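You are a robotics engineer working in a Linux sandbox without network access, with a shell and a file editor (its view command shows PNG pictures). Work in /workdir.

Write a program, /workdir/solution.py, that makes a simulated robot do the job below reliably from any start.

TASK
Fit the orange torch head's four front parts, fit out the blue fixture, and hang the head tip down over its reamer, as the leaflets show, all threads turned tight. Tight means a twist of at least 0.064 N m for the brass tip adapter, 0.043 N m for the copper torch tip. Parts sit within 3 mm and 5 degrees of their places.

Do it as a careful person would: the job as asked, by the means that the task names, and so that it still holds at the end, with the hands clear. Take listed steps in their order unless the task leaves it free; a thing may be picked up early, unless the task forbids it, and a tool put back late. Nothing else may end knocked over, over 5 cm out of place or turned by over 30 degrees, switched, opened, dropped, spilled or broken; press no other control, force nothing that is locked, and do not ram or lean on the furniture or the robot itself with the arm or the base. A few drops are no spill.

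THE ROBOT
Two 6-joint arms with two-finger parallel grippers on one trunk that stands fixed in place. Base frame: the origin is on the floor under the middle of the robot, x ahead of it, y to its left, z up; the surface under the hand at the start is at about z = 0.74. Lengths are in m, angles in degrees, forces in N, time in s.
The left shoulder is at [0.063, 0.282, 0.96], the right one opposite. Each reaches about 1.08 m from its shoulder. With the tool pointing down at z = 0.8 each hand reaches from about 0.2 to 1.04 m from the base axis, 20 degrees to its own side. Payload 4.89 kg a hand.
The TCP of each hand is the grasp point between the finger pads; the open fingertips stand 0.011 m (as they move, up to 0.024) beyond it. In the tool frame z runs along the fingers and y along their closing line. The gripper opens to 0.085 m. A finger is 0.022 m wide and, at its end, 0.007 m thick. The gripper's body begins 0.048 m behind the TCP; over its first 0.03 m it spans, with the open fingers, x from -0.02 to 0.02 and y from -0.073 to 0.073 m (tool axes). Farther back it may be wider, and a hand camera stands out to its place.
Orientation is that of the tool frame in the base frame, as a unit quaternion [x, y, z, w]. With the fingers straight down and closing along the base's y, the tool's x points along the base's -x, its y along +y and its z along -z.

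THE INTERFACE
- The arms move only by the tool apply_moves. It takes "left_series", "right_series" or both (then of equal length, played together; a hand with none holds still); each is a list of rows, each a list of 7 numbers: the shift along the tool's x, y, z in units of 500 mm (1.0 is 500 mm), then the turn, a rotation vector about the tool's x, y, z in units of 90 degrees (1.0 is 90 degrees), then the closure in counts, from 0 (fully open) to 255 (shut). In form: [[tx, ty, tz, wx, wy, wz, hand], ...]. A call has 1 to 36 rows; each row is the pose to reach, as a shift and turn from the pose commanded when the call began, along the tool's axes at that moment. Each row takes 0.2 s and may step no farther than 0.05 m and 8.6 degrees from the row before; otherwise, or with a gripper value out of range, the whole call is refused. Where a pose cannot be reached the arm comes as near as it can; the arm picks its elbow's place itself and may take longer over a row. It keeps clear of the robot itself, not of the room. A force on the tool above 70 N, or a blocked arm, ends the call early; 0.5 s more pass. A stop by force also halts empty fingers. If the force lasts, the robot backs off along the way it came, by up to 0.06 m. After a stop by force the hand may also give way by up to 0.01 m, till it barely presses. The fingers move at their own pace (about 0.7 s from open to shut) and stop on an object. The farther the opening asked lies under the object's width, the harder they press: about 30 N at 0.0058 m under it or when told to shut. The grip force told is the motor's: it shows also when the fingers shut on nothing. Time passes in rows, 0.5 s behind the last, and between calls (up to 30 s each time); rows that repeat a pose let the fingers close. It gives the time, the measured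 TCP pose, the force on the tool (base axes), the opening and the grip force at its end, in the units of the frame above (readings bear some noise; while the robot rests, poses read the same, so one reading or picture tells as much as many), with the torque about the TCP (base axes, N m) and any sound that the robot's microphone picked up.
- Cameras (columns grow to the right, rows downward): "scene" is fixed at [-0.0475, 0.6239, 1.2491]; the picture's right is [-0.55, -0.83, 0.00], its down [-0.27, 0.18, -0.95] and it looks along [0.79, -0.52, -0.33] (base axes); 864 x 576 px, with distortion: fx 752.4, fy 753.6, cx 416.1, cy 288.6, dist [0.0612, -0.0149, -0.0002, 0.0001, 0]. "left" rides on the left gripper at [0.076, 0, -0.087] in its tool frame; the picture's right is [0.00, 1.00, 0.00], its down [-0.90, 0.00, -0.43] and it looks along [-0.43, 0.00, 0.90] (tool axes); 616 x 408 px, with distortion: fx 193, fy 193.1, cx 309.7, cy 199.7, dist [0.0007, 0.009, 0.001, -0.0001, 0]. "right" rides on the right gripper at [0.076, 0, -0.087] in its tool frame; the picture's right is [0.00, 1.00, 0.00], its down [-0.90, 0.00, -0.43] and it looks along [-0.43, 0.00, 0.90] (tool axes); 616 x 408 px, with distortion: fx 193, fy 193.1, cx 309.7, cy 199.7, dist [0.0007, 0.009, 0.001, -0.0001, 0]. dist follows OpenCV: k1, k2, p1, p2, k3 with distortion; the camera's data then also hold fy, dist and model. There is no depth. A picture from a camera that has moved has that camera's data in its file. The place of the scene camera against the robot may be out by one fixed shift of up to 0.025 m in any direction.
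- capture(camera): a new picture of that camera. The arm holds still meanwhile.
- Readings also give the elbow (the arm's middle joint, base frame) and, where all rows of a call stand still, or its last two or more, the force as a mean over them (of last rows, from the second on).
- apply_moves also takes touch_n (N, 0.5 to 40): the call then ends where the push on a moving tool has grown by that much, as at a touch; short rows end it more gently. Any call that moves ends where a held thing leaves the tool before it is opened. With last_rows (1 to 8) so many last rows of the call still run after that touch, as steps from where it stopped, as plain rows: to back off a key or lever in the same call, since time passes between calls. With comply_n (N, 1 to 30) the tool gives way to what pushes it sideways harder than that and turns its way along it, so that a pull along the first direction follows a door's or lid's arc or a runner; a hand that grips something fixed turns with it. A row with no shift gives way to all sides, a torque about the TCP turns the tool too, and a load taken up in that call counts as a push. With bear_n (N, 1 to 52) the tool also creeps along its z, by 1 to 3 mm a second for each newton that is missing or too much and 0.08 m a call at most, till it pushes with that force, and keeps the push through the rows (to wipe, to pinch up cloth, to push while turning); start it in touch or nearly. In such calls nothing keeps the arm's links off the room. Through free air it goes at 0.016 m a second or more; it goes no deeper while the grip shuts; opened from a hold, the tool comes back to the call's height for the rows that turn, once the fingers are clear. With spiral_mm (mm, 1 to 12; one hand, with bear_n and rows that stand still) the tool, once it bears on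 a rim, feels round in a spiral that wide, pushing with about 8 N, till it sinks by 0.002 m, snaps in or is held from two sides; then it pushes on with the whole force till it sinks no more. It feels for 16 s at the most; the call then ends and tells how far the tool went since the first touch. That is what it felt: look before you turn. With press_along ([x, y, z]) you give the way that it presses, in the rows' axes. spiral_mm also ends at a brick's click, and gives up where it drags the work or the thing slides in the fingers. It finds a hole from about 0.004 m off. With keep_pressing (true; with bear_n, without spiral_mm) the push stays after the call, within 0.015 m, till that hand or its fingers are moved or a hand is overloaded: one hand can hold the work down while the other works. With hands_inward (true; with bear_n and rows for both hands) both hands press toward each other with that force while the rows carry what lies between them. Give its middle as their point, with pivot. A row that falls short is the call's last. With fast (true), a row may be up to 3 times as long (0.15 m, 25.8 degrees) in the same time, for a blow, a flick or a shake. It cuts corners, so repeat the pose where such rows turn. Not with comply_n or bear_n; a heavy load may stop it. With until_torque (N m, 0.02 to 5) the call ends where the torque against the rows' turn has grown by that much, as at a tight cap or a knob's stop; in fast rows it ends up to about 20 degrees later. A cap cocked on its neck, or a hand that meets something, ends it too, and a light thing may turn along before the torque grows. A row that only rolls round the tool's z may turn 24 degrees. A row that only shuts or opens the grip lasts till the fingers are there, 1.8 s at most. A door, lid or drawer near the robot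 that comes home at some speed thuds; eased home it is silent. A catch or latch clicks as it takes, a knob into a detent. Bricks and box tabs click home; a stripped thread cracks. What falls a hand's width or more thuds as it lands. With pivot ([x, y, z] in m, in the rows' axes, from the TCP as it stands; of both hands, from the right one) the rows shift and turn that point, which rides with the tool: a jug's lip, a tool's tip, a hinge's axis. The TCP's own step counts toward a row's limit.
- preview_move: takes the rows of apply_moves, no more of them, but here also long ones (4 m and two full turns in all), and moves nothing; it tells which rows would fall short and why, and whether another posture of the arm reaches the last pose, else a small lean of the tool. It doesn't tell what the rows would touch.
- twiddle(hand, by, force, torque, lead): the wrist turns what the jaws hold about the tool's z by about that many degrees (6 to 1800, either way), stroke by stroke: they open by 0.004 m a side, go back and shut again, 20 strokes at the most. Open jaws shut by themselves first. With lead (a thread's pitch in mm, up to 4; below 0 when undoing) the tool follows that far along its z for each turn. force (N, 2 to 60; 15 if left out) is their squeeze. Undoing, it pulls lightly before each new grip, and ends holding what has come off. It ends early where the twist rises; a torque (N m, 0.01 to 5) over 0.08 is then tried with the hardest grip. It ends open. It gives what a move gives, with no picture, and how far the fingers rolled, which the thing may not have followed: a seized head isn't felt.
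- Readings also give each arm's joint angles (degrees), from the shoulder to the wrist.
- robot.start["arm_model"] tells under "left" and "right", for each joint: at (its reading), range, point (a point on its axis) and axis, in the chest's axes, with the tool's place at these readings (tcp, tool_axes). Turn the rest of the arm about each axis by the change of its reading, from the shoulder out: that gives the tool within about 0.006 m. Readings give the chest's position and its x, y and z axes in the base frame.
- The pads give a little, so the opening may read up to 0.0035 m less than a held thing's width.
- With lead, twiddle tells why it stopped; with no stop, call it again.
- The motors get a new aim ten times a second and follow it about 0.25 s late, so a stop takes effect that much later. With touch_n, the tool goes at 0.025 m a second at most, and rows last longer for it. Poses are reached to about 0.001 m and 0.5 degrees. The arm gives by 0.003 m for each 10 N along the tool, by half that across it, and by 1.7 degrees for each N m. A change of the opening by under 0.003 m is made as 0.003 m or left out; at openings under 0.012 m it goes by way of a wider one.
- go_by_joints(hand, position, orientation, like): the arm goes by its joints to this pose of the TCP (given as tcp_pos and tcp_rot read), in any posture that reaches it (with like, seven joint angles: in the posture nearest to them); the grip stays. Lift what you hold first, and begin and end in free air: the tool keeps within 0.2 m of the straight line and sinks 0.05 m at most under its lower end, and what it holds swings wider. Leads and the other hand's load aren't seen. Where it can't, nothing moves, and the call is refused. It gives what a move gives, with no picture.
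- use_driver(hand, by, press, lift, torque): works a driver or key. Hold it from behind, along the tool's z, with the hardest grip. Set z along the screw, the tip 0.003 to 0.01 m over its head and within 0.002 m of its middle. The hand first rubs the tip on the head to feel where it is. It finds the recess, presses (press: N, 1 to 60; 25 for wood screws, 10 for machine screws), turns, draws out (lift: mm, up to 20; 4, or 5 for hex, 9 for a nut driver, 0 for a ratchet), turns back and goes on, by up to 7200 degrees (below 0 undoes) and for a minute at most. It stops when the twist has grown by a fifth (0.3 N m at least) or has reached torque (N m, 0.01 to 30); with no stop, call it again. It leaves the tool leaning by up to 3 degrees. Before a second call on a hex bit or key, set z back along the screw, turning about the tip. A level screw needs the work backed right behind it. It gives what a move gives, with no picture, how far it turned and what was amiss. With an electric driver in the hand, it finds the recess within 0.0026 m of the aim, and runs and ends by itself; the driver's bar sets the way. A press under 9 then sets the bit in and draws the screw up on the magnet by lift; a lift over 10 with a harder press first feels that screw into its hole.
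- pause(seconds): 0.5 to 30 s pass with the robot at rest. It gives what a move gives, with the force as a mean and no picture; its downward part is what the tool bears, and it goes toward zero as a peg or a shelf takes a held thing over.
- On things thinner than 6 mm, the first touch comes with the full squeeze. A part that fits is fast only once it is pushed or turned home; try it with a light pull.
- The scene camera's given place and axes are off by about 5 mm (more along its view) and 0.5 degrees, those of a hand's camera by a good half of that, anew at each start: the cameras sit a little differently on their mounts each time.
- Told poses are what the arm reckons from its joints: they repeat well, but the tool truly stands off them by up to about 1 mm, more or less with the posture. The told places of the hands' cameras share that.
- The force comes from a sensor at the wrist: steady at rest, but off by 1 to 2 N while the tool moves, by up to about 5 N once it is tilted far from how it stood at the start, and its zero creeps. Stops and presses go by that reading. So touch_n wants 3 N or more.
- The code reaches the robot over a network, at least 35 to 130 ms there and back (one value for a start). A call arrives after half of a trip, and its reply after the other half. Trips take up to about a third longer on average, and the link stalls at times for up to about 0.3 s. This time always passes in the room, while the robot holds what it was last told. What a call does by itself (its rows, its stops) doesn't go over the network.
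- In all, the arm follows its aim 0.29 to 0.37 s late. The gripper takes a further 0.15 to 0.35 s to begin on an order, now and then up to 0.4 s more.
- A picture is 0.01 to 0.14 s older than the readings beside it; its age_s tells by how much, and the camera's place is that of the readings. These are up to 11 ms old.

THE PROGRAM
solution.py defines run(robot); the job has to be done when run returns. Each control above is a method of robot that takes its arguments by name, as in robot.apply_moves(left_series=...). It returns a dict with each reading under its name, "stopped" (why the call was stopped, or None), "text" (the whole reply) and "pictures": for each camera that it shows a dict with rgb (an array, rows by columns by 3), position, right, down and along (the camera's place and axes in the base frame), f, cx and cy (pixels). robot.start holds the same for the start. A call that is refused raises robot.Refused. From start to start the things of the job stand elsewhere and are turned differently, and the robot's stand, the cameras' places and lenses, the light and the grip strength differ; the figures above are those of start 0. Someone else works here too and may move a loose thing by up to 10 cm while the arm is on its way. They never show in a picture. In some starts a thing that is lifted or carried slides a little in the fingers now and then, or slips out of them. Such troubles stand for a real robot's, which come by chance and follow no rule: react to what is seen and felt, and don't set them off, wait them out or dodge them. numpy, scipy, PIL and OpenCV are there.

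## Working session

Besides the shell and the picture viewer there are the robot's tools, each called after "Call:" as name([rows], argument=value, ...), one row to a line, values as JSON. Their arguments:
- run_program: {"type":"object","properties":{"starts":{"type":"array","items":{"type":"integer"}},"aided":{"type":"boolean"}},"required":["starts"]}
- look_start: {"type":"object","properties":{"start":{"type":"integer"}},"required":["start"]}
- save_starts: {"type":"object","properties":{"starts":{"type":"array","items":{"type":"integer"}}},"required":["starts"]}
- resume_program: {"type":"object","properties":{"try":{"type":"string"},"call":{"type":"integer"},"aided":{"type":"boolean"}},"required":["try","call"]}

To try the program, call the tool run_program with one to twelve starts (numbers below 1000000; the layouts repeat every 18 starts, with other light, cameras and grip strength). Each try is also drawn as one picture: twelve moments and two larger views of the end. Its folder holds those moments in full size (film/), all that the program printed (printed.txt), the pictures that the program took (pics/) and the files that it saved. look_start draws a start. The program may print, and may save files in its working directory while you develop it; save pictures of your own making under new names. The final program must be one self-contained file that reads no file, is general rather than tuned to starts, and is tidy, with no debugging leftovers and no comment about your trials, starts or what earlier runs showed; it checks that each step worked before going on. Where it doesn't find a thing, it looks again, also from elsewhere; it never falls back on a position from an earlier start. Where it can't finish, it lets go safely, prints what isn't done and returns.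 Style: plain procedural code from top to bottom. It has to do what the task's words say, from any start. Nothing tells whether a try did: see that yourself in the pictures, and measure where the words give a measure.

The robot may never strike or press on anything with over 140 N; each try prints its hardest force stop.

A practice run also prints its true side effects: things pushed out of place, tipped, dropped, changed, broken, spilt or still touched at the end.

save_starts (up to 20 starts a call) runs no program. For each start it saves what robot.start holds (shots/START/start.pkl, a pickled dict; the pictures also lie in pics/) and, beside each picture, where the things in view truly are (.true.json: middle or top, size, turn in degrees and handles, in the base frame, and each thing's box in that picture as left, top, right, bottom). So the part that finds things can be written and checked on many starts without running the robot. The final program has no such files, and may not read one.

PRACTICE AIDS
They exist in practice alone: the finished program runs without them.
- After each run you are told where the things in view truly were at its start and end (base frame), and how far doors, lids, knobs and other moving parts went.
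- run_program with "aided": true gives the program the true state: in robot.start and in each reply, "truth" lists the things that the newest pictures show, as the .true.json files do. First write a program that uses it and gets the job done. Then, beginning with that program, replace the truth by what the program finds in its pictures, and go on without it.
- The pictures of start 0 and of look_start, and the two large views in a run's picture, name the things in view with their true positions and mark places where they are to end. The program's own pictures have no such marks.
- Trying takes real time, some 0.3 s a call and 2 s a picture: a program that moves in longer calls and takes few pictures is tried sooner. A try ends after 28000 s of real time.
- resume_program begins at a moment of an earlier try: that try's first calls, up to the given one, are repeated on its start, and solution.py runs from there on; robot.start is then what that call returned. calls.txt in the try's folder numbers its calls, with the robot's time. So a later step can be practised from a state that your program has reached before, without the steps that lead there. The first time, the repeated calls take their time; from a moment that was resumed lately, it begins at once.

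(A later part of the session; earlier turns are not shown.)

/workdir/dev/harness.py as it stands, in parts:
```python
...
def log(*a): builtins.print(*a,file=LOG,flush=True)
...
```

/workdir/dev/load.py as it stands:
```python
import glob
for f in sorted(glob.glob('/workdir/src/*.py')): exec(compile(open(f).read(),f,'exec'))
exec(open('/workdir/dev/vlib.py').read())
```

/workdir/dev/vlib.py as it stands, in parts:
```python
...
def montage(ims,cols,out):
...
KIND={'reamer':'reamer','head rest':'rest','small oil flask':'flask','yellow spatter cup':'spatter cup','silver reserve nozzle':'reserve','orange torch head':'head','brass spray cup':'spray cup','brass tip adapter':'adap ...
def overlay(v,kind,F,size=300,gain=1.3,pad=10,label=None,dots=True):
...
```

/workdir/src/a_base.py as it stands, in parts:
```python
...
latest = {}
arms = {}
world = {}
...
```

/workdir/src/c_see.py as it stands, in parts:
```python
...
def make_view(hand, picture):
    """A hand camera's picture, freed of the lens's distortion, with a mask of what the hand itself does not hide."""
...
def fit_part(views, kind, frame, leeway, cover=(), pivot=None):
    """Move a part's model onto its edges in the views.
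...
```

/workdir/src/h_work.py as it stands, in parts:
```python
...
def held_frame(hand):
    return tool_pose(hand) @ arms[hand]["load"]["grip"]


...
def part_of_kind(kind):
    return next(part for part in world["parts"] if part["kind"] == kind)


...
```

```bash
cd /workdir && cat mk.sh dev/harness.py dev/ed.py; cat /tmp/plan.py; ls dev runs
```

```text
#!/bin/bash
# mk.sh [run call] [extra.py]
cd /workdir
if [ "$1" = final ]; then cat src/*.py > solution.py; else
cat src/*.py dev/harness.py > solution.py
if [ -n "$2" ]; then echo "RESUME=('$1',$2)" >> solution.py; else echo "RESUME=None" >> solution.py; fi
[ -n "$EXTRA" ] && cat $EXTRA >> solution.py
fi
python3 -c "exec(open('/workdir/solution.py').read().replace(\"open('log.txt','w')\",'None'))" && wc -l solution.py

# ======== DEV HARNESS ========
import pickle, copy, time, builtins, traceback, glob
np.set_printoptions(suppress=True, linewidth=200, precision=4)
LOG=open('log.txt','w'); T0=time.time()
def log(*a): builtins.print(*a,file=LOG,flush=True)
def print(*a): builtins.print(*[str(x)[:110] for x in a],'#%d'%N[0]); log('PRINT',*a)
N=[0]; STATES={}; META={}; TRUTH=[]
KIND={'reamer':'reamer','head rest':'rest','small oil flask':'flask','yellow spatter cup':'spatter cup','silver reserve nozzle':'reserve','orange torch head':'head','brass spray cup':'spray cup','brass tip adapter':'adapter','white gas diffuser':'diffuser','copper torch tip':'tip','copper torch nozzle':'nozzle'}
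class Proxy:
    def __init__(s,r): s.r=r; s.start=r.start; s.Refused=r.Refused
    def __getattr__(s,name):
        def call(**k):
            try: r=getattr(s.r,name)(**k)
            except s.Refused as e: log('   REFUSED',name,e); raise
            N[0]+=1
            if name=='capture':
                h=k['camera']; TRUTH[:]=r.get('truth') or []
                META[N[0]]={'hand':h,'latest':{a:b for a,b in latest.items() if a not in('pictures','arm_model','truth')},'truth':list(TRUTH),'state':copy.deepcopy((arms,world))}
                log('   #%d capture %s'%(N[0],h)); return r
            h=k.get('hand') or ('right' if 'right_series' in k else 'left')
            ex=[l for l in r['text'].split('\n') if not l.startswith(('left_','right_','chest','time_s','left joints','right joints'))]
            ex=' | '.join(l.replace('the force on the tool changed by as much as was asked','TOUCH').split('; the commanded pose')[0][:200] for l in ex)
            o={a:b for a,b in k.items() if not a.endswith('series') and a!='hand'}
            log('   #%d t%.0f %s%s %s n%d %s F%s w%.1f g%.0f %s'%(N[0],r['time_s'],'' if name=='apply_moves' else name,o or '',h[0],len(k.get(h+'_series',[])),r[h+'_tcp_pos'],r[h+'_contact_force'],r[h+'_width']*1000,r[h+'_grasp_force'],ex))
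            return r
        return call
def mm(v): return (np.asarray(v)*1000).round(1)
def where(kind,F):
    if F is None: return 'None'
    c=middle_of('head' if kind=='torch' else kind,F); s='%s tilt %.1f az %.0f'%(mm(c),tilt_of(F),np.degrees(np.arctan2(F[1,2],F[0,2])))
    ts=[t for t in TRUTH if KIND.get(t['name'])==kind.replace('torch','head')]
    if ts:
        t=min(ts,key=lambda t:np.linalg.norm(t['centre']-c)); s+=' ERR %s true tilt %s'%(mm(c-t['centre']),t['tilt'])
    return s
def save(): pickle.dump((STATES,META),open('states.pkl','wb'))
def wrap(name,before=None,after=None):
    f=globals()[name]
    def g(*a,**k):
        if before: before(*a,**k)
        t=time.process_time(); r=f(*a,**k)
        if after: after(r,*a,**k)
        if name in('sightings','choose_grasp','find_way','table_goal') and time.process_time()-t>4: log('  SLOW',name,round(time.process_time()-t))
        return r
    globals()[name]=g
def mark(robot,part):
    STATES[N[0]]=copy.deepcopy((arms,world,{a:b for a,b in latest.items() if a not in('pictures','truth')})); save(); log('MARK',part['kind'],N[0],'real %d'%(time.time()-T0))
LAST={}
def gripstr(G): return '%s lean %.1f side %.1f'%(mm(G[:3,3]),np.degrees(np.arctan2(-G[0,2],-G[2,2])),np.degrees(np.arcsin(G[1,2])))
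wrap('fit',mark)
wrap('fit_part',None,lambda r,*a,**k:LAST.setdefault('fits',[]).append(r))
wrap('resting_fit',None,lambda r,v,kind,F,slack=0:slack==0.0025 and log('  pregrasp',kind,'like %.2f'%r[1],'moved',mm(r[0][:3,3]-F[:3,3]),where(kind,r[0])))
wrap('fit_fixture',None,lambda r,h,v,F,*a,**k:log('  fixture',h,len(v),'share %.2f'%r[1],mm(r[0][:3,3]),'yaw %.2f'%np.degrees(r[0][1,0]),mm(difference(np.eye(4),arms[h]['correction'])) if k.get('calibrate',True) else ''))
wrap('sightings',None,lambda r,v,p,*a,**k:log('  sight',p['kind'],len(v),'; '.join('%.2f %s'%(s,where(p['kind'],F).split(' ERR')[0]) for F,s in r[:2])))
wrap('inspect',None,lambda r,rb,p,f:log('  inspected',p['kind'],r,where(p['kind'],p['frame'])))
wrap('choose_grasp',None,lambda r,p:log('  grasp',p['kind'],r['purpose'],r['hand'],'cost %.1f room %s'%(r['cost'],r['room']),gripstr(r['grip'])))
wrap('check_grip',lambda v,p:LAST.update(g=p['grip']),lambda r,v,p:log('  inhand',p['kind'],gripstr(LAST['g']),'->',gripstr(p['grip']),'shares %.2f %.2f'%(LAST['fits'][-2][1],LAST['fits'][-1][1]),where(p['kind'],held_frame(p['hand']))))
wrap('seat_in_view',None,lambda r,v,p:log('  seat',p['kind'],mm(r-seat_of(p)[:3,3]),'share %.2f'%LAST['fits'][-1][1]))
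wrap('feel_in',lambda rb,p,s:LAST.update(seat=s,part=p),lambda r,rb,p,s:LAST.pop('seat'))
wrap('lower',None,lambda r,rb,h,*a:'seat' in LAST and arms[h]['load'] and log('  peck',LAST['part']['kind'],mm(lower_end(LAST['part']['kind'],held_frame(h))-lower_end(LAST['part']['kind'],LAST['seat']))))
wrap('check_seat',None,lambda r,rb,p:log('  seated',p['kind'],'share %.2f'%LAST['fits'][-1][1],mm(p['frame'][:3,3]-seat_of(p)[:3,3]),where(p['kind'],p['frame'])))
wrap('check_neighbours',lambda v,p:LAST.update(n=[q['frame'] is None for q in world['parts']]),lambda r,v,p:[log('  GONE',q['kind']) for q,w in zip(world['parts'],LAST['n']) if q['frame'] is None and not w])
real_run=run
def run(robot):
    global prepare,survey
    if RESUME:
        a,w,l=pickle.load(open('/workdir/runs/%s/states.pkl'%RESUME[0],'rb'))[0][RESUME[1]]
        arms.update(a); world.update(w); latest.update(l); N[0]=RESUME[1]
        for p,(kind,seat,depth,home,step) in zip(world['steps'],JOB): p.update(seat=np.array(seat)*MM,depth=depth*MM,home=home*MM,step=step*MM)
        prepare=survey=lambda r:None
    try: real_run(Proxy(robot))
    except Exception: log(traceback.format_exc()); builtins.print(traceback.format_exc()[-600:])
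    finally: save(); log('END real %d'%(time.time()-T0))
import glob
def sub(path, old, new, n=1):
    if len(path)==1: path=glob.glob('/workdir/src/%s_*.py'%path)[0]
    s=open(path).read(); assert s.count(old)==n,(path,old,s.count(old)); open(path,'w').write(s.replace(old,new))
def put(path, name, new):
    """replace top-level function `name`"""
    import re
    if len(path)==1: path=glob.glob('/workdir/src/%s_*.py'%path)[0]
    s=open(path).read(); m=re.search(r'^def %s\(.*?(?=^\S|\Z)'%name,s,re.S|re.M); assert m,name
    m2=re.search(r'^\S',s[m.start()+4:].split('\n',1)[1],re.M); first=s.index('\n',m.start())+1
    end=first+m2.start() if m2 else len(s)
    new=new.strip('\n')
    open(path,'w').write((s[:m.start()]+(new+'\n\n\n' if new else '')+s[end:]).rstrip('\n')+'\n')
exec(open('/workdir/dev/load.py').read())
class R: pass
for s in [int(a) for a in sys.argv[1:]]:
    V0,V,T=load_survey(s); fx=world['fixture']; fx[2,3]=.74; co={h:arms[h]['correction'] for h in HANDS}
    r=R(); r.start=pickle.load(open(f'/workdir/runs/{RUNS[s]}/start.pkl','rb'))[0]; prepare(r); world['fixture']=fx
    for t in T:
        if 'leaflet' in t['name']: world['leaflets']+=leaflet_solids(pose([*t['centre'][:2],.74],turn(UP,t['yaw']+90))@pose([-.093,0,0])); continue
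        k=KIND[t['name']]; p=next(p for p in world['parts'] if p['kind']==k and p['frame'] is None)
        if t['tilt']<10: p['frame']=truth_frame(t)
        else:
            for h in HANDS: arms[h]['correction']=co[h]
            p['frame']=sightings(V,p,area_round(np.array(t['centre']),30),True)[0][0]
    world['furniture']=[table_solid(0)]+world['leaflets']+fixture_solids(fx)
    line='%d:'%s
    def at(h,T): latest[h+'_tcp_pos']=T[:3,3]; latest[h+'_tcp_rot']=Rotation.from_matrix(T[:3,:3]).as_quat()
    for h in HANDS: at(h,parking_pose(h))
    for p in world['steps']:
        k=p['kind']; t0=time.time()
        if k=='torch': p['frame']=world['steps'][0]['frame']; world['parts']=world['steps'][5:]
        if k=='head' and math.dist(p['frame'][:3,3],seat_of(p)[:3,3])<.004: continue
        line+=' | '+k[:6]
        for n in range(3):
            try: p.update(choose_grasp(p))
            except Trouble: line+=' NOGRASP'; p['frame']=seat_of(p); break
            h=p['hand']; G=p['grip']; tool=p['frame']@inverse(G); at(other(h),parking_pose(other(h)))
            w1=find_way(h,tool_pose(h),backed(tool,standoff(k,G)),obstacles())
            p['frame']=None; arms[h]['load']=p
            goal=seat_goal(p,p) if p['purpose']=='seat' else table_goal(p,p,p['purpose']=='stand')
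            w2=find_way(h,shifted(tool,UP*.035),shifted(goal,UP*(HOVER+p['depth']*(p['purpose']=='seat')))@inverse(G),obstacles())
            p['frame']=goal; arms[h]['load']=None; at(h,backed(goal@inverse(G),standoff(k,G)))
            lean=round(np.degrees(np.arctan2(-G[0,2],-G[2,2])))
            line+=' %s%s%s c%.0f %s/%s'%(h[0].upper(),'' if p['purpose']=='seat' else ' '+p['purpose'],lean or '',p['cost'],w1 and len(w1),w2 and len(w2))
            if p['purpose']=='seat': break
        if time.time()-t0>6: line+=' %ds'%(time.time()-t0)
    print(line,flush=True)
dev:
corr0.pkl
corr1.pkl
ed.py
fitfix.py
harness.py
load.py
mont.py
p1.py
p2.py
p3.py
p4.py
p5.py
p6.py
p7.py
plib.py
tlib.py
vlib.py
x1.py
x2.py

runs:
003_start4
004_start8
005_start0
005_start1
006_start0
006_start1
007_start0
008_start0
009_start0
010_start0
011_start0
012_start14
012_start8
013_start11
013_start12
013_start13
013_start15
013_start2
013_start4
013_start5
013_start7
014_start12
014_start15
014_start2
014_start4
015_start0
015_start11
015_start3
015_start8
016_start11
```

View /workdir/start0/pics/000_scene.png

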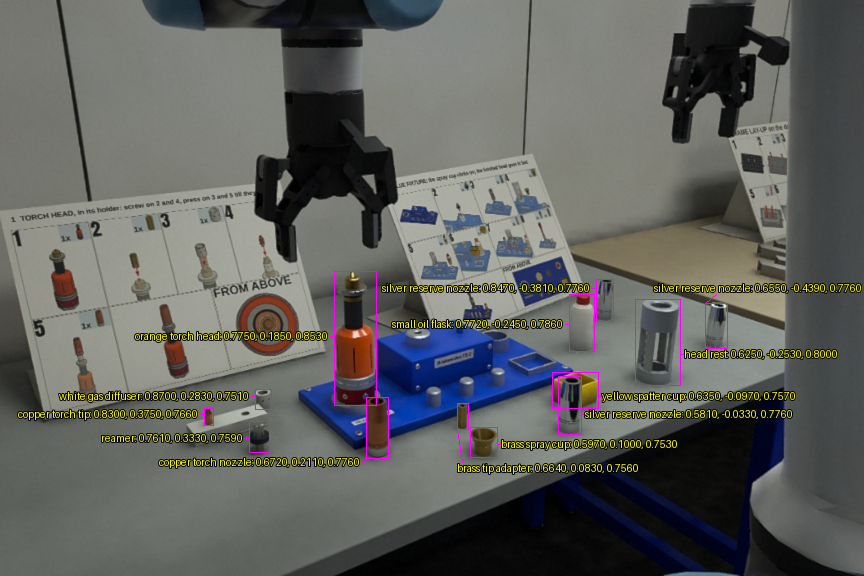

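```bash
cd /workdir && cut -c1-210 runs/016_start11/log.txt | head -80; ls runs/016_start11 runs/016_start11/pics | head -60; cat /tmp/x.py
```

```text
MARK torch 345 real 758
  grasp torch seat left cost 10.1 room 0.02 [-75.3   0.   27.9] lean -75.0 side -0.0
   #346 t894  r n25 [0.3991, -0.5183, 1.1223] F[0.6, 0.5, -0.2] w38.9 g0 
   #347 t899  l n20 [0.7243, 0.2721, 0.8596] F[-1.8, 1.2, 0.4] w72.4 g0 
   #348 capture left
  pregrasp torch like 0.64 moved [ 1.2  1.1 -0.3] [725.3 187.3 854.1] tilt 0.3 az -21 ERR [0.3 2.3 1.1] true tilt 0
   #349 t901  l n3 [0.7252, 0.2532, 0.8524] F[-2.3, 0.9, 0.3] w72.4 g0 
   #350 t904 {'touch_n': 6} l n16 [0.7253, 0.1951, 0.8367] F[-1.8, 1.0, -0.1] w72.4 g0 
   #351 t906  l n1 [0.7257, 0.1955, 0.8369] F[-4.9, 1.5, 0.7] w51.1 g26 
   #352 capture left
  LIFT [725.9 187.3 854.1] tilt 0.5 az -13 ERR [-0.1  2.3  1.1] true tilt 0
   #353 t908  l n2 [0.7256, 0.1951, 0.8498] F[-3.0, -1.4, -0.2] w51.7 g25 
   #354 capture left
  LIFT [725.7 187.  867. ] tilt 0.2 az 25 ERR [-0.3  2.  14. ] true tilt 0
   #355 t909  l n2 [0.7255, 0.1953, 0.8596] F[-1.7, 1.1, -7.4] w51.7 g25 
   #356 capture left
  LIFT [725.6 187.1 876.8] tilt 0.2 az -25 ERR [-0.4  2.1 13.8] true tilt 0
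   #357 t910  l n2 [0.7259, 0.1951, 0.8719] F[-1.8, 0.9, -7.7] w51.7 g26 
   #358 capture left
  LIFT [726.  186.9 889.1] tilt 0.2 az -25 ERR [-0.   1.9 14.1] true tilt 0
   #359 t911  l n2 [0.7264, 0.1956, 0.8837] F[-2.4, 1.7, -7.6] w51.7 g26 
   #360 capture left
  LIFT [726.5 187.4 900.9] tilt 0.2 az -25 ERR [ 0.5  2.4 13.9] true tilt 0
   #361 t922 pause{'seconds': 10} l n0 [0.7264, 0.1955, 0.8836] F[-2.5, 1.5, -7.7] w51.7 g25 
   #362 capture left
  LIFT [726.5 187.3 900.8] tilt 0.3 az -30 ERR [ 0.5  2.3 13.8] true tilt 0
   #363 t931  l n36 [0.7409, 0.0683, 1.1756] F[0.0, 3.1, -8.5] w51.1 g25 
   #364 t932  l n2 [0.7428, 0.0675, 1.119] F[-0.5, 3.0, -8.3] w51.1 g25 
   #365 capture left
  inhand torch [-74.9   0.   28.6] lean -74.9 side -0.0 -> [-74.5   0.3  30.9] lean -73.7 side 0.3 shares 0.36 0.30 [ 751.1   66.  1102. ] tilt 178.7 az 148 ERR [ -0.9   1.  -15. ] true tilt 180
  seat torch [0.2 0.2 0. ] share 0.00
   #366 t933  l n4 [0.7418, 0.0682, 1.0936] F[-0.6, 3.7, -8.9] w51.1 g25 
   #367 t934 {'touch_n': 8} l n1 [0.7416, 0.0661, 1.0937] F[-0.4, 2.9, -9.1] w51.1 g25 
   #368 t935 {'touch_n': 8} l n1 [0.7417, 0.0673, 1.0932] F[-0.4, 3.3, -8.7] w51.1 g24 
   #369 t940 {'touch_n': 6} l n34 [0.7419, 0.0671, 1.0784] F[-0.9, 3.3, -5.5] w51.1 g25 stopped in row 24 (left hand): TOUCH
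  peck torch [-0.2  0.  61.5]
   #370 t941  l n1 [0.7419, 0.0673, 1.0807] F[-0.6, 3.1, -8.9] w51.1 g25 
   #371 t942 {'touch_n': 8} l n1 [0.7435, 0.065, 1.0808] F[-0.4, 3.4, -8.6] w51.1 g25 
   #372 t944 {'touch_n': 6} l n29 [0.7437, 0.0654, 1.0784] F[-1.1, 3.0, -5.7] w51.1 g24 stopped in row 8 (left hand): TOUCH
  peck torch [ 1.6 -1.7 61.5]
   #373 t945  l n1 [0.7434, 0.0648, 1.0809] F[-0.4, 3.7, -9.1] w51.1 g25 
   #374 t946 {'touch_n': 8} l n1 [0.7398, 0.0653, 1.081] F[0.1, 3.6, -8.9] w51.1 g25 
   #375 t952 {'touch_n': 6} l n29 [0.7397, 0.0662, 1.0581] F[-0.8, 3.4, -8.3] w51.1 g24 
   #376 t959 {'touch_n': 6} l n29 [0.7399, 0.0657, 1.035] F[-0.8, 3.8, -8.2] w51.1 g25 
   #377 t965 {'touch_n': 6} l n29 [0.7399, 0.0657, 1.0121] F[-0.7, 4.1, -8.6] w51.1 g25 
  peck torch [-2.3 -0.9 -4.8]
   #378 t967  l n1 [0.7398, 0.0657, 1.0124] F[-0.4, 3.3, -1.1] w64.8 g0 
   #379 t969  l n7 [0.6641, 0.087, 0.989] F[-0.5, 3.0, -1.2] w64.8 g0 
   #380 capture left
  seated torch share 0.45 [ 0.4  0.  -4.2] [749.1  66.1 995.8] tilt 179.0 az 163 ERR [ 0.1  1.1 -9.2] true tilt 180
   #381 t974  l n23 [0.3988, 0.5194, 1.1178] F[0.0, -0.1, 1.1] w64.8 g0 
PRINT All done.
END real 902
runs/016_start11:
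calls.txt
film
film.png
log.txt
pics
printed.txt
solution.py
states.pkl

runs/016_start11/pics:
388_right.json
388_right.png
391_left.json
391_left.png
395_left.json
395_left.png
397_left.json
397_left.png
399_left.json
399_left.png
401_left.json
401_left.png
403_left.json
403_left.png
405_left.json
405_left.png
409_left.json
409_left.png
424_left.json
424_left.png
real_shift=shift_by
def shift_by(robot,hand,shift,step=0.02):
    if arms[hand]['load'] is not None and abs(shift[2]-0.035)<1e-6:
        for k in range(4):
            look(robot,hand); log('  LIFT',where('torch',held_frame(hand)))
            real_shift(robot,hand,shift/3,step)
        look(robot,hand); log('  LIFT',where('torch',held_frame(hand)))
        note(robot.pause(seconds=10)); look(robot,hand); log('  LIFT',where('torch',held_frame(hand)))
    else: real_shift(robot,hand,shift,step)
```

```bash
cd /workdir && for s in 11 8 0 3; do echo == $s; grep -E "inhand|PRINT" runs/015_start$s/log.txt | cut -c1-200; done
```

```text
== 11
  inhand head [61.7  0.  51.2] lean 54.6 side 0.0 -> [62.2  1.  51.1] lean 54.5 side -0.2 shares 0.51 0.52 [724.7 186.3 894.9] tilt 0.0 az 104 ERR [-1.3  1.3  1.9] true tilt 0
  inhand adapter [ 0.5  0.  34.8] lean -0.1 side -0.0 -> [ 0.2  0.4 34.8] lean -0.1 side 0.0 shares 0.86 0.89 [725.7 186.8 996.5] tilt 0.2 az 52 ERR [0.7 0.8 0.5] true tilt 0
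  inhand diffuser [-4.3 -0.  29.4] lean -20.0 side -0.0 -> [-3.7  0.2 29.6] lean -20.1 side 0.0 shares 0.62 0.64 [549.2   7.9 781.8] tilt 0.3 az 156 ERR [ 0.2 -0.1 -0.2] true tilt 0
  inhand diffuser [-0.3  0.  29.6] lean -0.3 side 0.0 -> [-0.7  0.2 29.5] lean -0.4 side 0.0 shares 0.69 0.72 [ 724.7  186.7 1015. ] tilt 0.3 az 137 ERR [ 0.7  0.7 -0. ] true tilt 0
  inhand tip [-0.2  0.  34.8] lean 0.3 side 0.0 -> [-0.   0.5 34.8] lean 0.3 side 0.0 shares 0.54 0.60 [ 725.9  185.3 1018.3] tilt 0.3 az -60 ERR [0.9 0.3 0.3] true tilt 1
  inhand nozzle [-34.9   0.   25.3] lean -74.8 side -0.0 -> [-35.4   0.1  24.4] lean -74.6 side 0.0 shares 0.77 0.77 [549.5   7.9 804.6] tilt 0.2 az 3 ERR [ 0.5  1.9 -0.4] true tilt 0
  inhand nozzle [ 0.6 -0.  51.8] lean 0.1 side -0.0 -> [ 0.4  0.5 51.5] lean 0.3 side 0.2 shares 0.82 0.84 [ 725.9  187.5 1061.4] tilt 0.3 az 40 ERR [0.9 1.5 0.4] true tilt 1
  inhand reamer [-0.2  0.  49.2] lean -0.1 side 0.0 -> [-1.7  0.2 51.5] lean -1.4 side -0.0 shares 0.35 0.53 [751.2  66.  873.4] tilt 1.3 az 174 ERR [ 1.2 -0.  -1.6] true tilt 0
  inhand rest [ -0.2   0.  111.2] lean 0.0 side 0.0 -> [ -3.6  -1.1 112.5] lean -1.2 side 0.3 shares 0.53 0.70 [752.2  66.2 939.6] tilt 1.1 az -168 ERR [ 1.2  1.2 -1.4] true tilt 2
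  inhand spray cup [ 0.3  0.  35.1] lean -0.2 side 0.0 -> [-0.  -0.6 34.9] lean -0.2 side 0.0 shares 0.81 0.83 [751.  -11.7 866.1] tilt 0.2 az -97 ERR [1.  1.3 0.1] true tilt 0
  inhand flask [-0.2  0.  69. ] lean -0.5 side 0.0 -> [-1.  -0.1 68.9] lean -0.6 side -0.2 shares 0.69 0.68 [ 771.4 -100.   854.6] tilt 0.4 az -131 ERR [ 1.4  1.  -0.4] true tilt 1
  inhand spatter cup [ 0.5  0.  35.2] lean 0.0 side 0.0 -> [-0.7 -0.2 36.4] lean 0.4 side -0.0 shares 0.70 0.79 [ 682.5 -100.8  813. ] tilt 0.4 az -18 ERR [ 1.5  0.2 -1. ] true tilt 0
  inhand reserve [ 0.7 -0.  52.3] lean 0.3 side -0.0 -> [ 0.6 -0.3 52.2] lean 0.4 side -0.0 shares 0.82 0.82 [666.1  96.8 843.8] tilt 0.5 az 35 ERR [0.1 0.8 0.8] true tilt 1
  inhand reserve [-0.9 -0.  51.3] lean -0.3 side -0.0 -> [-1.1 -0.3 51.2] lean -0.4 side 0.0 shares 0.78 0.78 [665.2  39.  844.7] tilt 0.2 az 118 ERR [0.2 1.  0.7] true tilt 0
  inhand reserve [-0.   0.  51.8] lean -0.0 side 0.0 -> [-0.2 -0.8 51.5] lean 0.1 side -0.2 shares 0.76 0.68 [665.8 -18.5 845.6] tilt 0.3 az -130 ERR [0.8 0.5 0.6] true tilt 0
  inhand torch [-75.3   0.   29.2] lean -74.7 side 0.0 -> [-75.7  -0.3  26.3] lean -75.6 side 0.2 shares 0.21 0.23 [ 748.8   66.7 1101.4] tilt 179.3 az 10 ERR [ -2.2   0.7 -29.6] true tilt 179
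PRINT All done.
== 8
  inhand head [46.5  0.  68. ] lean 38.1 side 0.0 -> [46.   0.4 68.8] lean 37.8 side -0.1 shares 0.68 0.72 [424.3 185.  894.2] tilt 0.9 az -129 ERR [-1.7 -0.   1.2] true tilt 1
PRINT adapter: no hand can take hold of it
PRINT adapter: no hand can take hold of it
PRINT adapter: no hand can take hold of it
PRINT adapter: no hand can take hold of it
PRINT adapter: no hand can take hold of it
PRINT adapter: no hand can take hold of it
PRINT adapter: no hand can take hold of it
PRINT adapter: no hand can take hold of it
PRINT adapter: no hand can take hold of it
PRINT adapter: no hand can take hold of it
PRINT Stopped: the adapter could not be fitted
PRINT Not done: adapter, diffuser, tip, nozzle, reamer, rest, spray cup, flask, spatter cup, reserve, reserve, reserve, torch
== 0
  inhand adapter [ 0.1  0.  34.8] lean 0.3 side 0.0 -> [ 0.6 -0.5 34.9] lean 0.3 side -0.0 shares 0.92 0.89 [774.1 184.  995.4] tilt 0.1 az 32 ERR [ 1.1 -1.   0.4] true tilt 0
  inhand diffuser [-0.3 -0.  28.8] lean -0.0 side -0.0 -> [-0.4 -0.3 28.8] lean 0.0 side -0.0 shares 0.66 0.65 [ 775.5  183.4 1014.9] tilt 0.0 az -63 ERR [ 0.5 -0.6 -0.1] true tilt 0
  inhand tip [-0.6 -0.  35.1] lean 0.3 side -0.0 -> [-1.2 -0.4 34.4] lean -1.8 side 0.0 shares 0.53 0.68 [ 775.7  182.8 1018.7] tilt 1.9 az 172 ERR [-0.3 -1.2  0.7] true tilt 0
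  inhand nozzle [ 0.1  0.  52.1] lean 0.3 side 0.0 -> [ 0.  -0.4 51.9] lean 0.4 side -0.1 shares 0.86 0.87 [ 774.8  181.8 1062.9] tilt 0.4 az -95 ERR [ 0.8 -1.2 -0.1] true tilt 1
  inhand reamer [-0.4  0.  49.1] lean -0.2 side -0.0 -> [-1.8 -0.1 51.9] lean 0.3 side 0.0 shares 0.46 0.59 [799.7  62.4 873.9] tilt 0.4 az 4 ERR [ 1.7 -1.6 -2.1] true tilt 1
PRINT rest: there is no clear way for the left hand
PRINT rest: there is no clear way for the left hand
  inhand rest [ -0.2  -0.  111. ] lean 0.0 side -0.0 -> [  0.7  -0.6 111.1] lean 0.0 side 0.1 shares 0.58 0.58 [585.8 214.  828.8] tilt 0.4 az 102 ERR [-0.2 -1.  -0.2] true tilt 0
  inhand rest [  0.6   0.  110.7] lean 0.0 side 0.0 -> [  0.6  -0.7 110.6] lean 0.1 side 0.2 shares 0.60 0.63 [798.7  61.2 941.3] tilt 0.2 az -75 ERR [-0.3 -1.8  0.3] true tilt 0
PRINT rest: it would not go onto its seat
  inhand rest [  0.6  -0.7 110.6] lean 0.1 side 0.2 -> [ -2.2  -0.6 112.8] lean -1.8 side 0.2 shares 0.29 0.41 [587.  214.6 827.8] tilt 2.1 az 179 ERR [ 1.  -1.4  5.8] true tilt 1
  inhand rest [  0.2  -0.  110.7] lean 0.3 side -0.0 -> [  0.1  -0.7 110.7] lean 0.3 side 0.2 shares 0.59 0.62 [799.4  62.2 940.9] tilt 0.3 az 88 ERR [-0.6 -1.8 -0.1] true tilt 0
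PRINT rest: it would not go onto its seat
  inhand rest [  0.1  -0.7 110.7] lean 0.3 side 0.2 -> [  3.4  -0.4 115.4] lean 2.9 side 0.1 shares 0.33 0.46 [585.3 214.6 824.3] tilt 2.4 az 8 ERR [ 0.3 -1.4 -0.7] true tilt 1
  inhand rest [ -0.1   0.  110.8] lean 0.0 side 0.0 -> [  0.2   0.  110.7] lean -0.0 side -0.1 shares 0.58 0.58 [799.5  63.1 940.1] tilt 0.4 az -105 ERR [-0.5 -1.9  0.1] true tilt 1
PRINT rest: it would not go onto its seat
  inhand rest [  0.2   0.  110.7] lean -0.0 side -0.1 -> [  2.8  -0.4 116.4] lean 2.6 side 0.1 shares 0.36 0.51 [584.2 212.7 823.7] tilt 2.4 az 8 ERR [ 1.2 -1.3 -1.3] true tilt 1
  inhand rest [ -0.    0.  110.2] lean -0.1 side 0.0 -> [  0.1   0.  110.1] lean -0.0 side -0.1 shares 0.60 0.60 [799.   62.6 940.6] tilt 0.2 az -2 ERR [-0.  -1.4 -0.4] true tilt 0
PRINT rest: it would not go onto its seat
  inhand rest [  0.1   0.  110.1] lean -0.0 side -0.1 -> [ -6.   -0.2 111.4] lean -3.4 side -0.1 shares 0.23 0.44 [587.4 213.7 828.3] tilt 3.5 az -179 ERR [ 1.4 -0.3  5.3] true tilt 1
  inhand rest [ -0.4  -0.  111. ] lean -0.2 side -0.0 -> [ -0.7  -0.7 111.1] lean -0.5 side 0.2 shares 0.61 0.65 [798.6  61.6 942.8] tilt 0.7 az 122 ERR [-0.4 -1.4 -0.2] true tilt 1
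PRINT rest: it would not go onto its seat
  inhand rest [ -0.7  -0.7 111.1] lean -0.5 side 0.2 -> [  0.2  -0.3 111.2] lean -0.4 side 0.0 shares 0.38 0.41 [584.2 214.3 830.7] tilt 0.2 az 18 ERR [ 2.2 -1.7  4.7] true tilt 3
  inhand rest [  0.9   0.  110.9] lean 0.4 side 0.0 -> [  1.8  -0.2 110.8] lean 0.5 side -0.1 shares 0.57 0.61 [798.2  63.2 941. ] tilt 0.3 az -64 ERR [ 0.2 -1.8  0. ] true tilt 1
PRINT rest: it would not go onto its seat
  inhand rest [  1.8  -0.2 110.8] lean 0.5 side -0.1 -> [-10.   -0.6 118.5] lean -7.0 side -0.0 shares 0.23 0.37 [588.4 213.4 821.3] tilt 7.5 az 178 ERR [2.4 0.4 9.3] true tilt 2
  inhand rest [  0.6  -0.  110.9] lean -0.1 side -0.0 -> [  1.2  -0.9 110.9] lean -0.0 side 0.3 shares 0.60 0.60 [798.4  61.7 942.9] tilt 0.6 az 104 ERR [ 0.4 -1.3 -0.1] true tilt 1
PRINT rest: it would not go onto its seat
  inhand rest [  1.2  -0.9 110.9] lean -0.0 side 0.3 -> [  2.7  -1.  116.6] lean 1.9 side 0.4 shares 0.26 0.52 [586.3 214.4 824.4] tilt 1.7 az 13 ERR [ 1.3 -0.6 -1.6] true tilt 1
  inhand rest [ -0.2   0.  110.4] lean -0.1 side -0.0 -> [  0.1  -0.5 110.3] lean -0.1 side 0.1 shares 0.62 0.64 [799.4  62.9 940.9] tilt 0.1 az -68 ERR [-0.6 -2.1 -0.1] true tilt 0
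PRINT rest: it would not go onto its seat
PRINT Stopped: the rest could not be fitted
  inhand rest [  0.1  -0.5 110.3] lean -0.1 side 0.1 -> [ -6.2  -0.7 115.8] lean -3.0 side 0.0 shares 0.19 0.45 [588.2 215.2 825.3] tilt 3.0 az -176 ERR [ 1.2 -1.8 -0.7] true tilt 2
PRINT Not done: rest, spray cup, flask, spatter cup, reserve, reserve, reserve, torch
== 3
PRINT adapter: stopped in row 5 (left hand): the held thing left the tool; the commanded pose is now the measured one
PRINT adapter: no hand can take hold of it
PRINT adapter: no hand can take hold of it
PRINT adapter: no hand can take hold of it
PRINT adapter: no hand can take hold of it
PRINT adapter: no hand can take hold of it
PRINT adapter: no hand can take hold of it
PRINT adapter: no hand can take hold of it
PRINT adapter: no hand can take hold of it
PRINT adapter: no hand can take hold of it
PRINT Stopped: the adapter could not be fitted
PRINT Not done: adapter, diffuser, tip, nozzle, reamer, rest, spray cup, flask, spatter cup, reserve, reserve, reserve, torch
```

```bash
cd /workdir && cat dev/load.py; grep -n "^def " dev/vlib.py; grep -B3 -A8 "left the tool" runs/015_start3/log.txt | cut -c1-330
```

```text
import glob
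for f in sorted(glob.glob('/workdir/src/*.py')): exec(compile(open(f).read(),f,'exec'))
exec(open('/workdir/dev/vlib.py').read())
4:def load_start(s):
6:def load_views(run):
13:def plane_pic(v,origin,ex,ey,xr,yr,ppm,gain=1.0,grid=10):
26:def montage(ims,cols,out):
36:def overlay(v,kind,F,size=300,gain=1.3,pad=10,label=None,dots=True):
47:def truth_frame(t):
51:def true_holder(s):
56:def load_survey(s):
   #59 t166 {'touch_n': 6} l n8 [0.7614, 0.4014, 0.7741] F[1.0, 0.2, 0.7] w32.4 g0 
   #60 t167  l n1 [0.7614, 0.4014, 0.7742] F[0.7, 0.0, 0.9] w13.6 g36 
   #61 t169  l n6 [0.7613, 0.4016, 0.8095] F[0.2, -0.4, -0.5] w13.6 g36 
   #62 t171  l n12 [0.7632, 0.3665, 0.9228] F[0.0, -0.2, -0.1] w0.0 g26 stopped in row 5 (left hand): the held thing left the tool
PRINT adapter: stopped in row 5 (left hand): the held thing left the tool; the commanded pose is now the measured one
   #63 t173 pause{'seconds': 1.0} l n0 [0.7632, 0.3666, 0.9228] F[0.2, 0.1, -0.3] w0.0 g26 
MARK adapter 63 real 271
   #64 t177  l n17 [0.7589, 0.3356, 0.9036] F[0.8, 0.3, -0.2] w14.0 g0 
   #65 capture left
   #66 t182  l n16 [0.7949, 0.3668, 0.9032] F[-0.7, -0.6, 0.2] w14.0 g0 
   #67 capture left
   #68 t186  l n16 [0.7577, 0.3973, 0.9038] F[-0.8, -0.1, -0.2] w14.0 g0 
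   #69 capture left
```

```bash
cd /workdir && sed -n 1,75p dev/vlib.py; head -5 runs/015_start11/calls.txt; grep -c . runs/015_start11/calls.txt; ls runs/015_start11/pics | grep png | head -70 | tr '\n' ' '; grep capture runs/015_start11/log.txt | awk '{print $1}' | tr '\n' ' '
```

```text
import pickle,sys,time,glob,json
from PIL import Image, ImageDraw
np.set_printoptions(suppress=True,linewidth=200,precision=4)
def load_start(s):
    d=pickle.load(open(f'/workdir/shots/{s}/start.pkl','rb')); latest.update(d); learn_arms(d); return d
def load_views(run):
    V=[]
    for p in pickle.load(open(f'/workdir/runs/{run}/shots.pkl','rb')):
        if p['hand']!='scene':
            h=p['hand']; latest[h+'_width']=p['width']; latest[h+'_tcp_pos']=p['tool'][:3,3]; latest[h+'_tcp_rot']=Rotation.from_matrix(p['tool'][:3,:3]).as_quat()
        v=make_view(p['hand'],p); v['tag']=p['tag']; v['truth']=p['truth']; v['tool']=p.get('tool'); V.append(v)
    return V
def plane_pic(v,origin,ex,ey,xr,yr,ppm,gain=1.0,grid=10):
    xs=np.arange(xr[0],xr[1],1/ppm); ys=np.arange(yr[1],yr[0],-1/ppm)
    P=np.array(origin)+(xs[None,:,None]*ex+ys[:,None,None]*ey)*MM
    px=project(v,P).astype(np.float32)
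    im=cv2.remap(v['smooth'],px,None,cv2.INTER_CUBIC)
    im=Image.fromarray(np.clip(im*gain,0,255).astype(np.uint8)); d=ImageDraw.Draw(im)
    for x in range(int(np.ceil(xr[0]/grid))*grid,int(xr[1]),grid):
        u=(x-xr[0])*ppm; d.line([(u,0),(u,5)],fill=(0,255,0)); d.text((u-6,6),str(x),fill=(255,255,0))
        for y in range(int(np.ceil(yr[0]/grid))*grid,int(yr[1]),grid):
            w=(yr[1]-y)*ppm; d.point([(u,w),(u+1,w),(u-1,w),(u,w+1),(u,w-1)],fill=(0,255,0))
    for y in range(int(np.ceil(yr[0]/grid))*grid,int(yr[1]),grid):
        w=(yr[1]-y)*ppm; d.text((1,w-5),str(y),fill=(255,255,0))
    return im
def montage(ims,cols,out):
    rows=[ims[i:i+cols] for i in range(0,len(ims),cols)]
    m=Image.new('RGB',(max(sum(i.width for i in r) for r in rows),sum(max(i.height for i in r) for r in rows)))
    y=0
    for r in rows:
        x=0
        for i in r: m.paste(i,(x,y)); x+=i.width
        y+=max(i.height for i in r)
    m.save(out); print(m.size)
KIND={'reamer':'reamer','head rest':'rest','small oil flask':'flask','yellow spatter cup':'spatter cup','silver reserve nozzle':'reserve','orange torch head':'head','brass spray cup':'spray cup','brass tip adapter':'adapter','white gas diffuser':'diffuser','copper torch tip':'tip','copper torch nozzle':'nozzle'}
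def overlay(v,kind,F,size=300,gain=1.3,pad=10,label=None,dots=True):
    px,n=edge_pixels(v,F,visible_outline(v,kind,F,()))
    al=project(v,into_base(F,rims_of(kind)[:,:3])); al=al[al[:,0]>-500]
    if len(al)==0: al=np.array([[0,0],[616,408.]])
    al=np.clip(al,0,[616,408]); c=(al.min(0)+al.max(0))/2; half=(al.max(0)-al.min(0)).max()/2+pad; s=size/(2*half)
    M=np.array([[s,0,-s*(c[0]-half)],[0,s,-s*(c[1]-half)]])
    im=cv2.warpAffine(np.clip(v['smooth']*gain,0,255).astype(np.uint8),M,(size,size),flags=cv2.INTER_CUBIC)
    for u in (px@M[:,:2].T+M[:,2])[:9999*dots]: cv2.circle(im,tuple(np.round(u).astype(int).tolist()),int(size>250),(0,255,0),-1)
    im=Image.fromarray(im)
    if label: ImageDraw.Draw(im).text((3,3),label,fill=(255,255,0))
    return im
def truth_frame(t):
    k=KIND[t['name']]
    R=turn(UP,t['yaw']+(90 if k=='spatter cup' else 0))
    return pose(np.array(t['centre'])-R[:,2]*length_of(k)/2,R)
def true_holder(s):
    return np.array(HOLDERS[s%18])
RUNS={s:('012' if s in(8,14) else '013')+'_start%d'%s for s in (2,4,5,7,8,11,12,13,14,15)}
import os
RUNS2={102:'014_start2',104:'014_start4',112:'014_start12'}
def load_survey(s):
    RUNS={**globals()['RUNS'],**RUNS2}
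    d,T=pickle.load(open(f'/workdir/runs/{RUNS[s]}/start.pkl','rb')); latest.update(d); learn_arms(d)
    V0=[make_view(h,d['pictures'][h]) for h in HANDS]; V=load_views(RUNS[s])
    c=f'/workdir/runs/{RUNS[s]}/cal.pkl'
    if not os.path.exists(c):
        F=find_fixture(V0); fx={}
        for h in HANDS: fx[h],sh=fit_fixture(h,[v for v in V if v['hand']==h],F,(8,8,6,5,4,3,2,1.5,1.5,1.5))
        pickle.dump((fx,{h:arms[h]['correction'] for h in HANDS}),open(c,'wb'))
    fx,co=pickle.load(open(c,'rb'))
    for h in HANDS: arms[h]['correction']=co[h]; arms[h]['fixture']=fx[h]
    world.clear(); world['fixture']=fx['left']
    return V0,V,list(T.values())
1 1.3 s apply_moves
2 2.5 s apply_moves
3 7.2 s apply_moves
4 9.5 s apply_moves
5 9.6 s capture
369
000_left.png 000_right.png 000_scene.png 006_left.png 008_left.png 013_right.png 015_right.png 018_right.png 020_right.png 023_right.png 025_right.png 028_right.png 030_right.png 033_right.png 038_left.png 040_left.png 043_left.png 046_left.png 048_left.png 051_left.png 053_left.png 056_left.png 058_left.png 061_left.png 064_left.png 066_left.png 069_left.png 071_left.png 082_left.png 090_left.png 093_left.png 103_left.png 111_left.png 121_left.png 123_left.png 132_left.png 139_left.png 145_left.png 154_left.png 161_left.png 163_left.png 170_left.png 179_left.png 187_left.png 189_left.png 195_left.png 202_left.png 208_left.png 218_left.png 227_left.png 229_left.png 235_left.png 251_left.png 254_right.png 261_right.png 267_right.png 269_right.png 276_right.png 282_right.png 290_right.png 292_right.png 301_right.png 308_right.png 310_right.png 317_right.png 335_right.png 337_right.png 345_right.png 354_right.png 356_right.png #5 #7 #10 #12 #14 #16 #18 #20 #22 #24 #26 #29 #31 #33 #35 #37 #39 #41 #43 #45 #47 #49 #51 #53 #55 #64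 #71 #73 #82 #89 #97 #99 #107 #113 #119 #127 #133 #135 #142 #149 #156 #158 #164 #170 #176 #185 #193 #195 #201 #216 #219 #225 #231 #233 #239 #245 #253 #255 #263 #270 #272 #278 #296 #298 #305 #314 #316 #322 #330 #332 #339 #345 #348 #358 #368 
```

```bash
cd /workdir && cat >> dev/vlib.py <<'EOF'
_RUNC={}
def caps(run):
    if run not in _RUNC:
        S,M=pickle.load(open(f'/workdir/runs/{run}/states.pkl','rb'))
        fs=sorted(glob.glob(f'/workdir/runs/{run}/pics/*.png'),key=lambda f:int(os.path.basename(f).split('_')[0]))
        _RUNC[run]=(S,M,dict(zip(sorted(M),fs[len(fs)-len(M):])))
    return _RUNC[run]
def load_cap(run,call):
    import copy
    S,M,F=caps(run); m=M[call]; a,w=copy.deepcopy(m['state']); arms.clear(); world.clear(); arms.update(a); world.update(w); latest.update(m['latest'])
    p=json.load(open(F[call][:-3]+'json')); p['rgb']=np.array(Image.open(F[call]).convert('RGB')); assert m['hand'] in F[call]
    v=make_view(m['hand'],p); v['truth']=m['truth']; v['file']=F[call]; return v
def load_mark(run,call):
    import copy
    a,w,l=copy.deepcopy(caps(run)[0][call]); arms.clear(); world.clear(); arms.update(a); world.update(w); latest.update(l)
def calls_before(run,word):
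    out=[]; last=None
    for l in open(f'/workdir/runs/{run}/log.txt'):
        if 'capture' in l: last=int(l.split()[0][1:])
        elif l.strip().startswith(word): out.append(last)
    return out
def true_of(v,kind,near):
    ts=[t for t in v['truth'] if KIND.get(t['name'])==kind.replace('torch','head')]
    return min(ts,key=lambda t:np.linalg.norm(t['centre']-near)) if ts else None
def mm(v): return (np.asarray(v)*1000).round(1)
EOF
cat > /tmp/a.py <<'EOF'
exec(open('/workdir/dev/load.py').read())
ims=[]
for run in ('015_start11','015_start0'):
    for w in ('pregrasp reamer','inhand reamer','seated reamer','inhand rest'):
        c=calls_before(run,w)[0]; v=load_cap(run,c); k=w.split()[1]; p=part_of_kind(k)
        F=held_frame(v['hand']) if 'inhand' in w else p['frame']
        if 'inhand' not in w: F,_=fit_part([v],k,F,[.002,.002,0,0,0,0])
        ims.append(overlay(v,k,F,360,label=w,gain=1.6))
montage(ims,4,'/workdir/v/a.png')
EOF
python3 /tmp/a.py
```

```text
(1440, 720)
```

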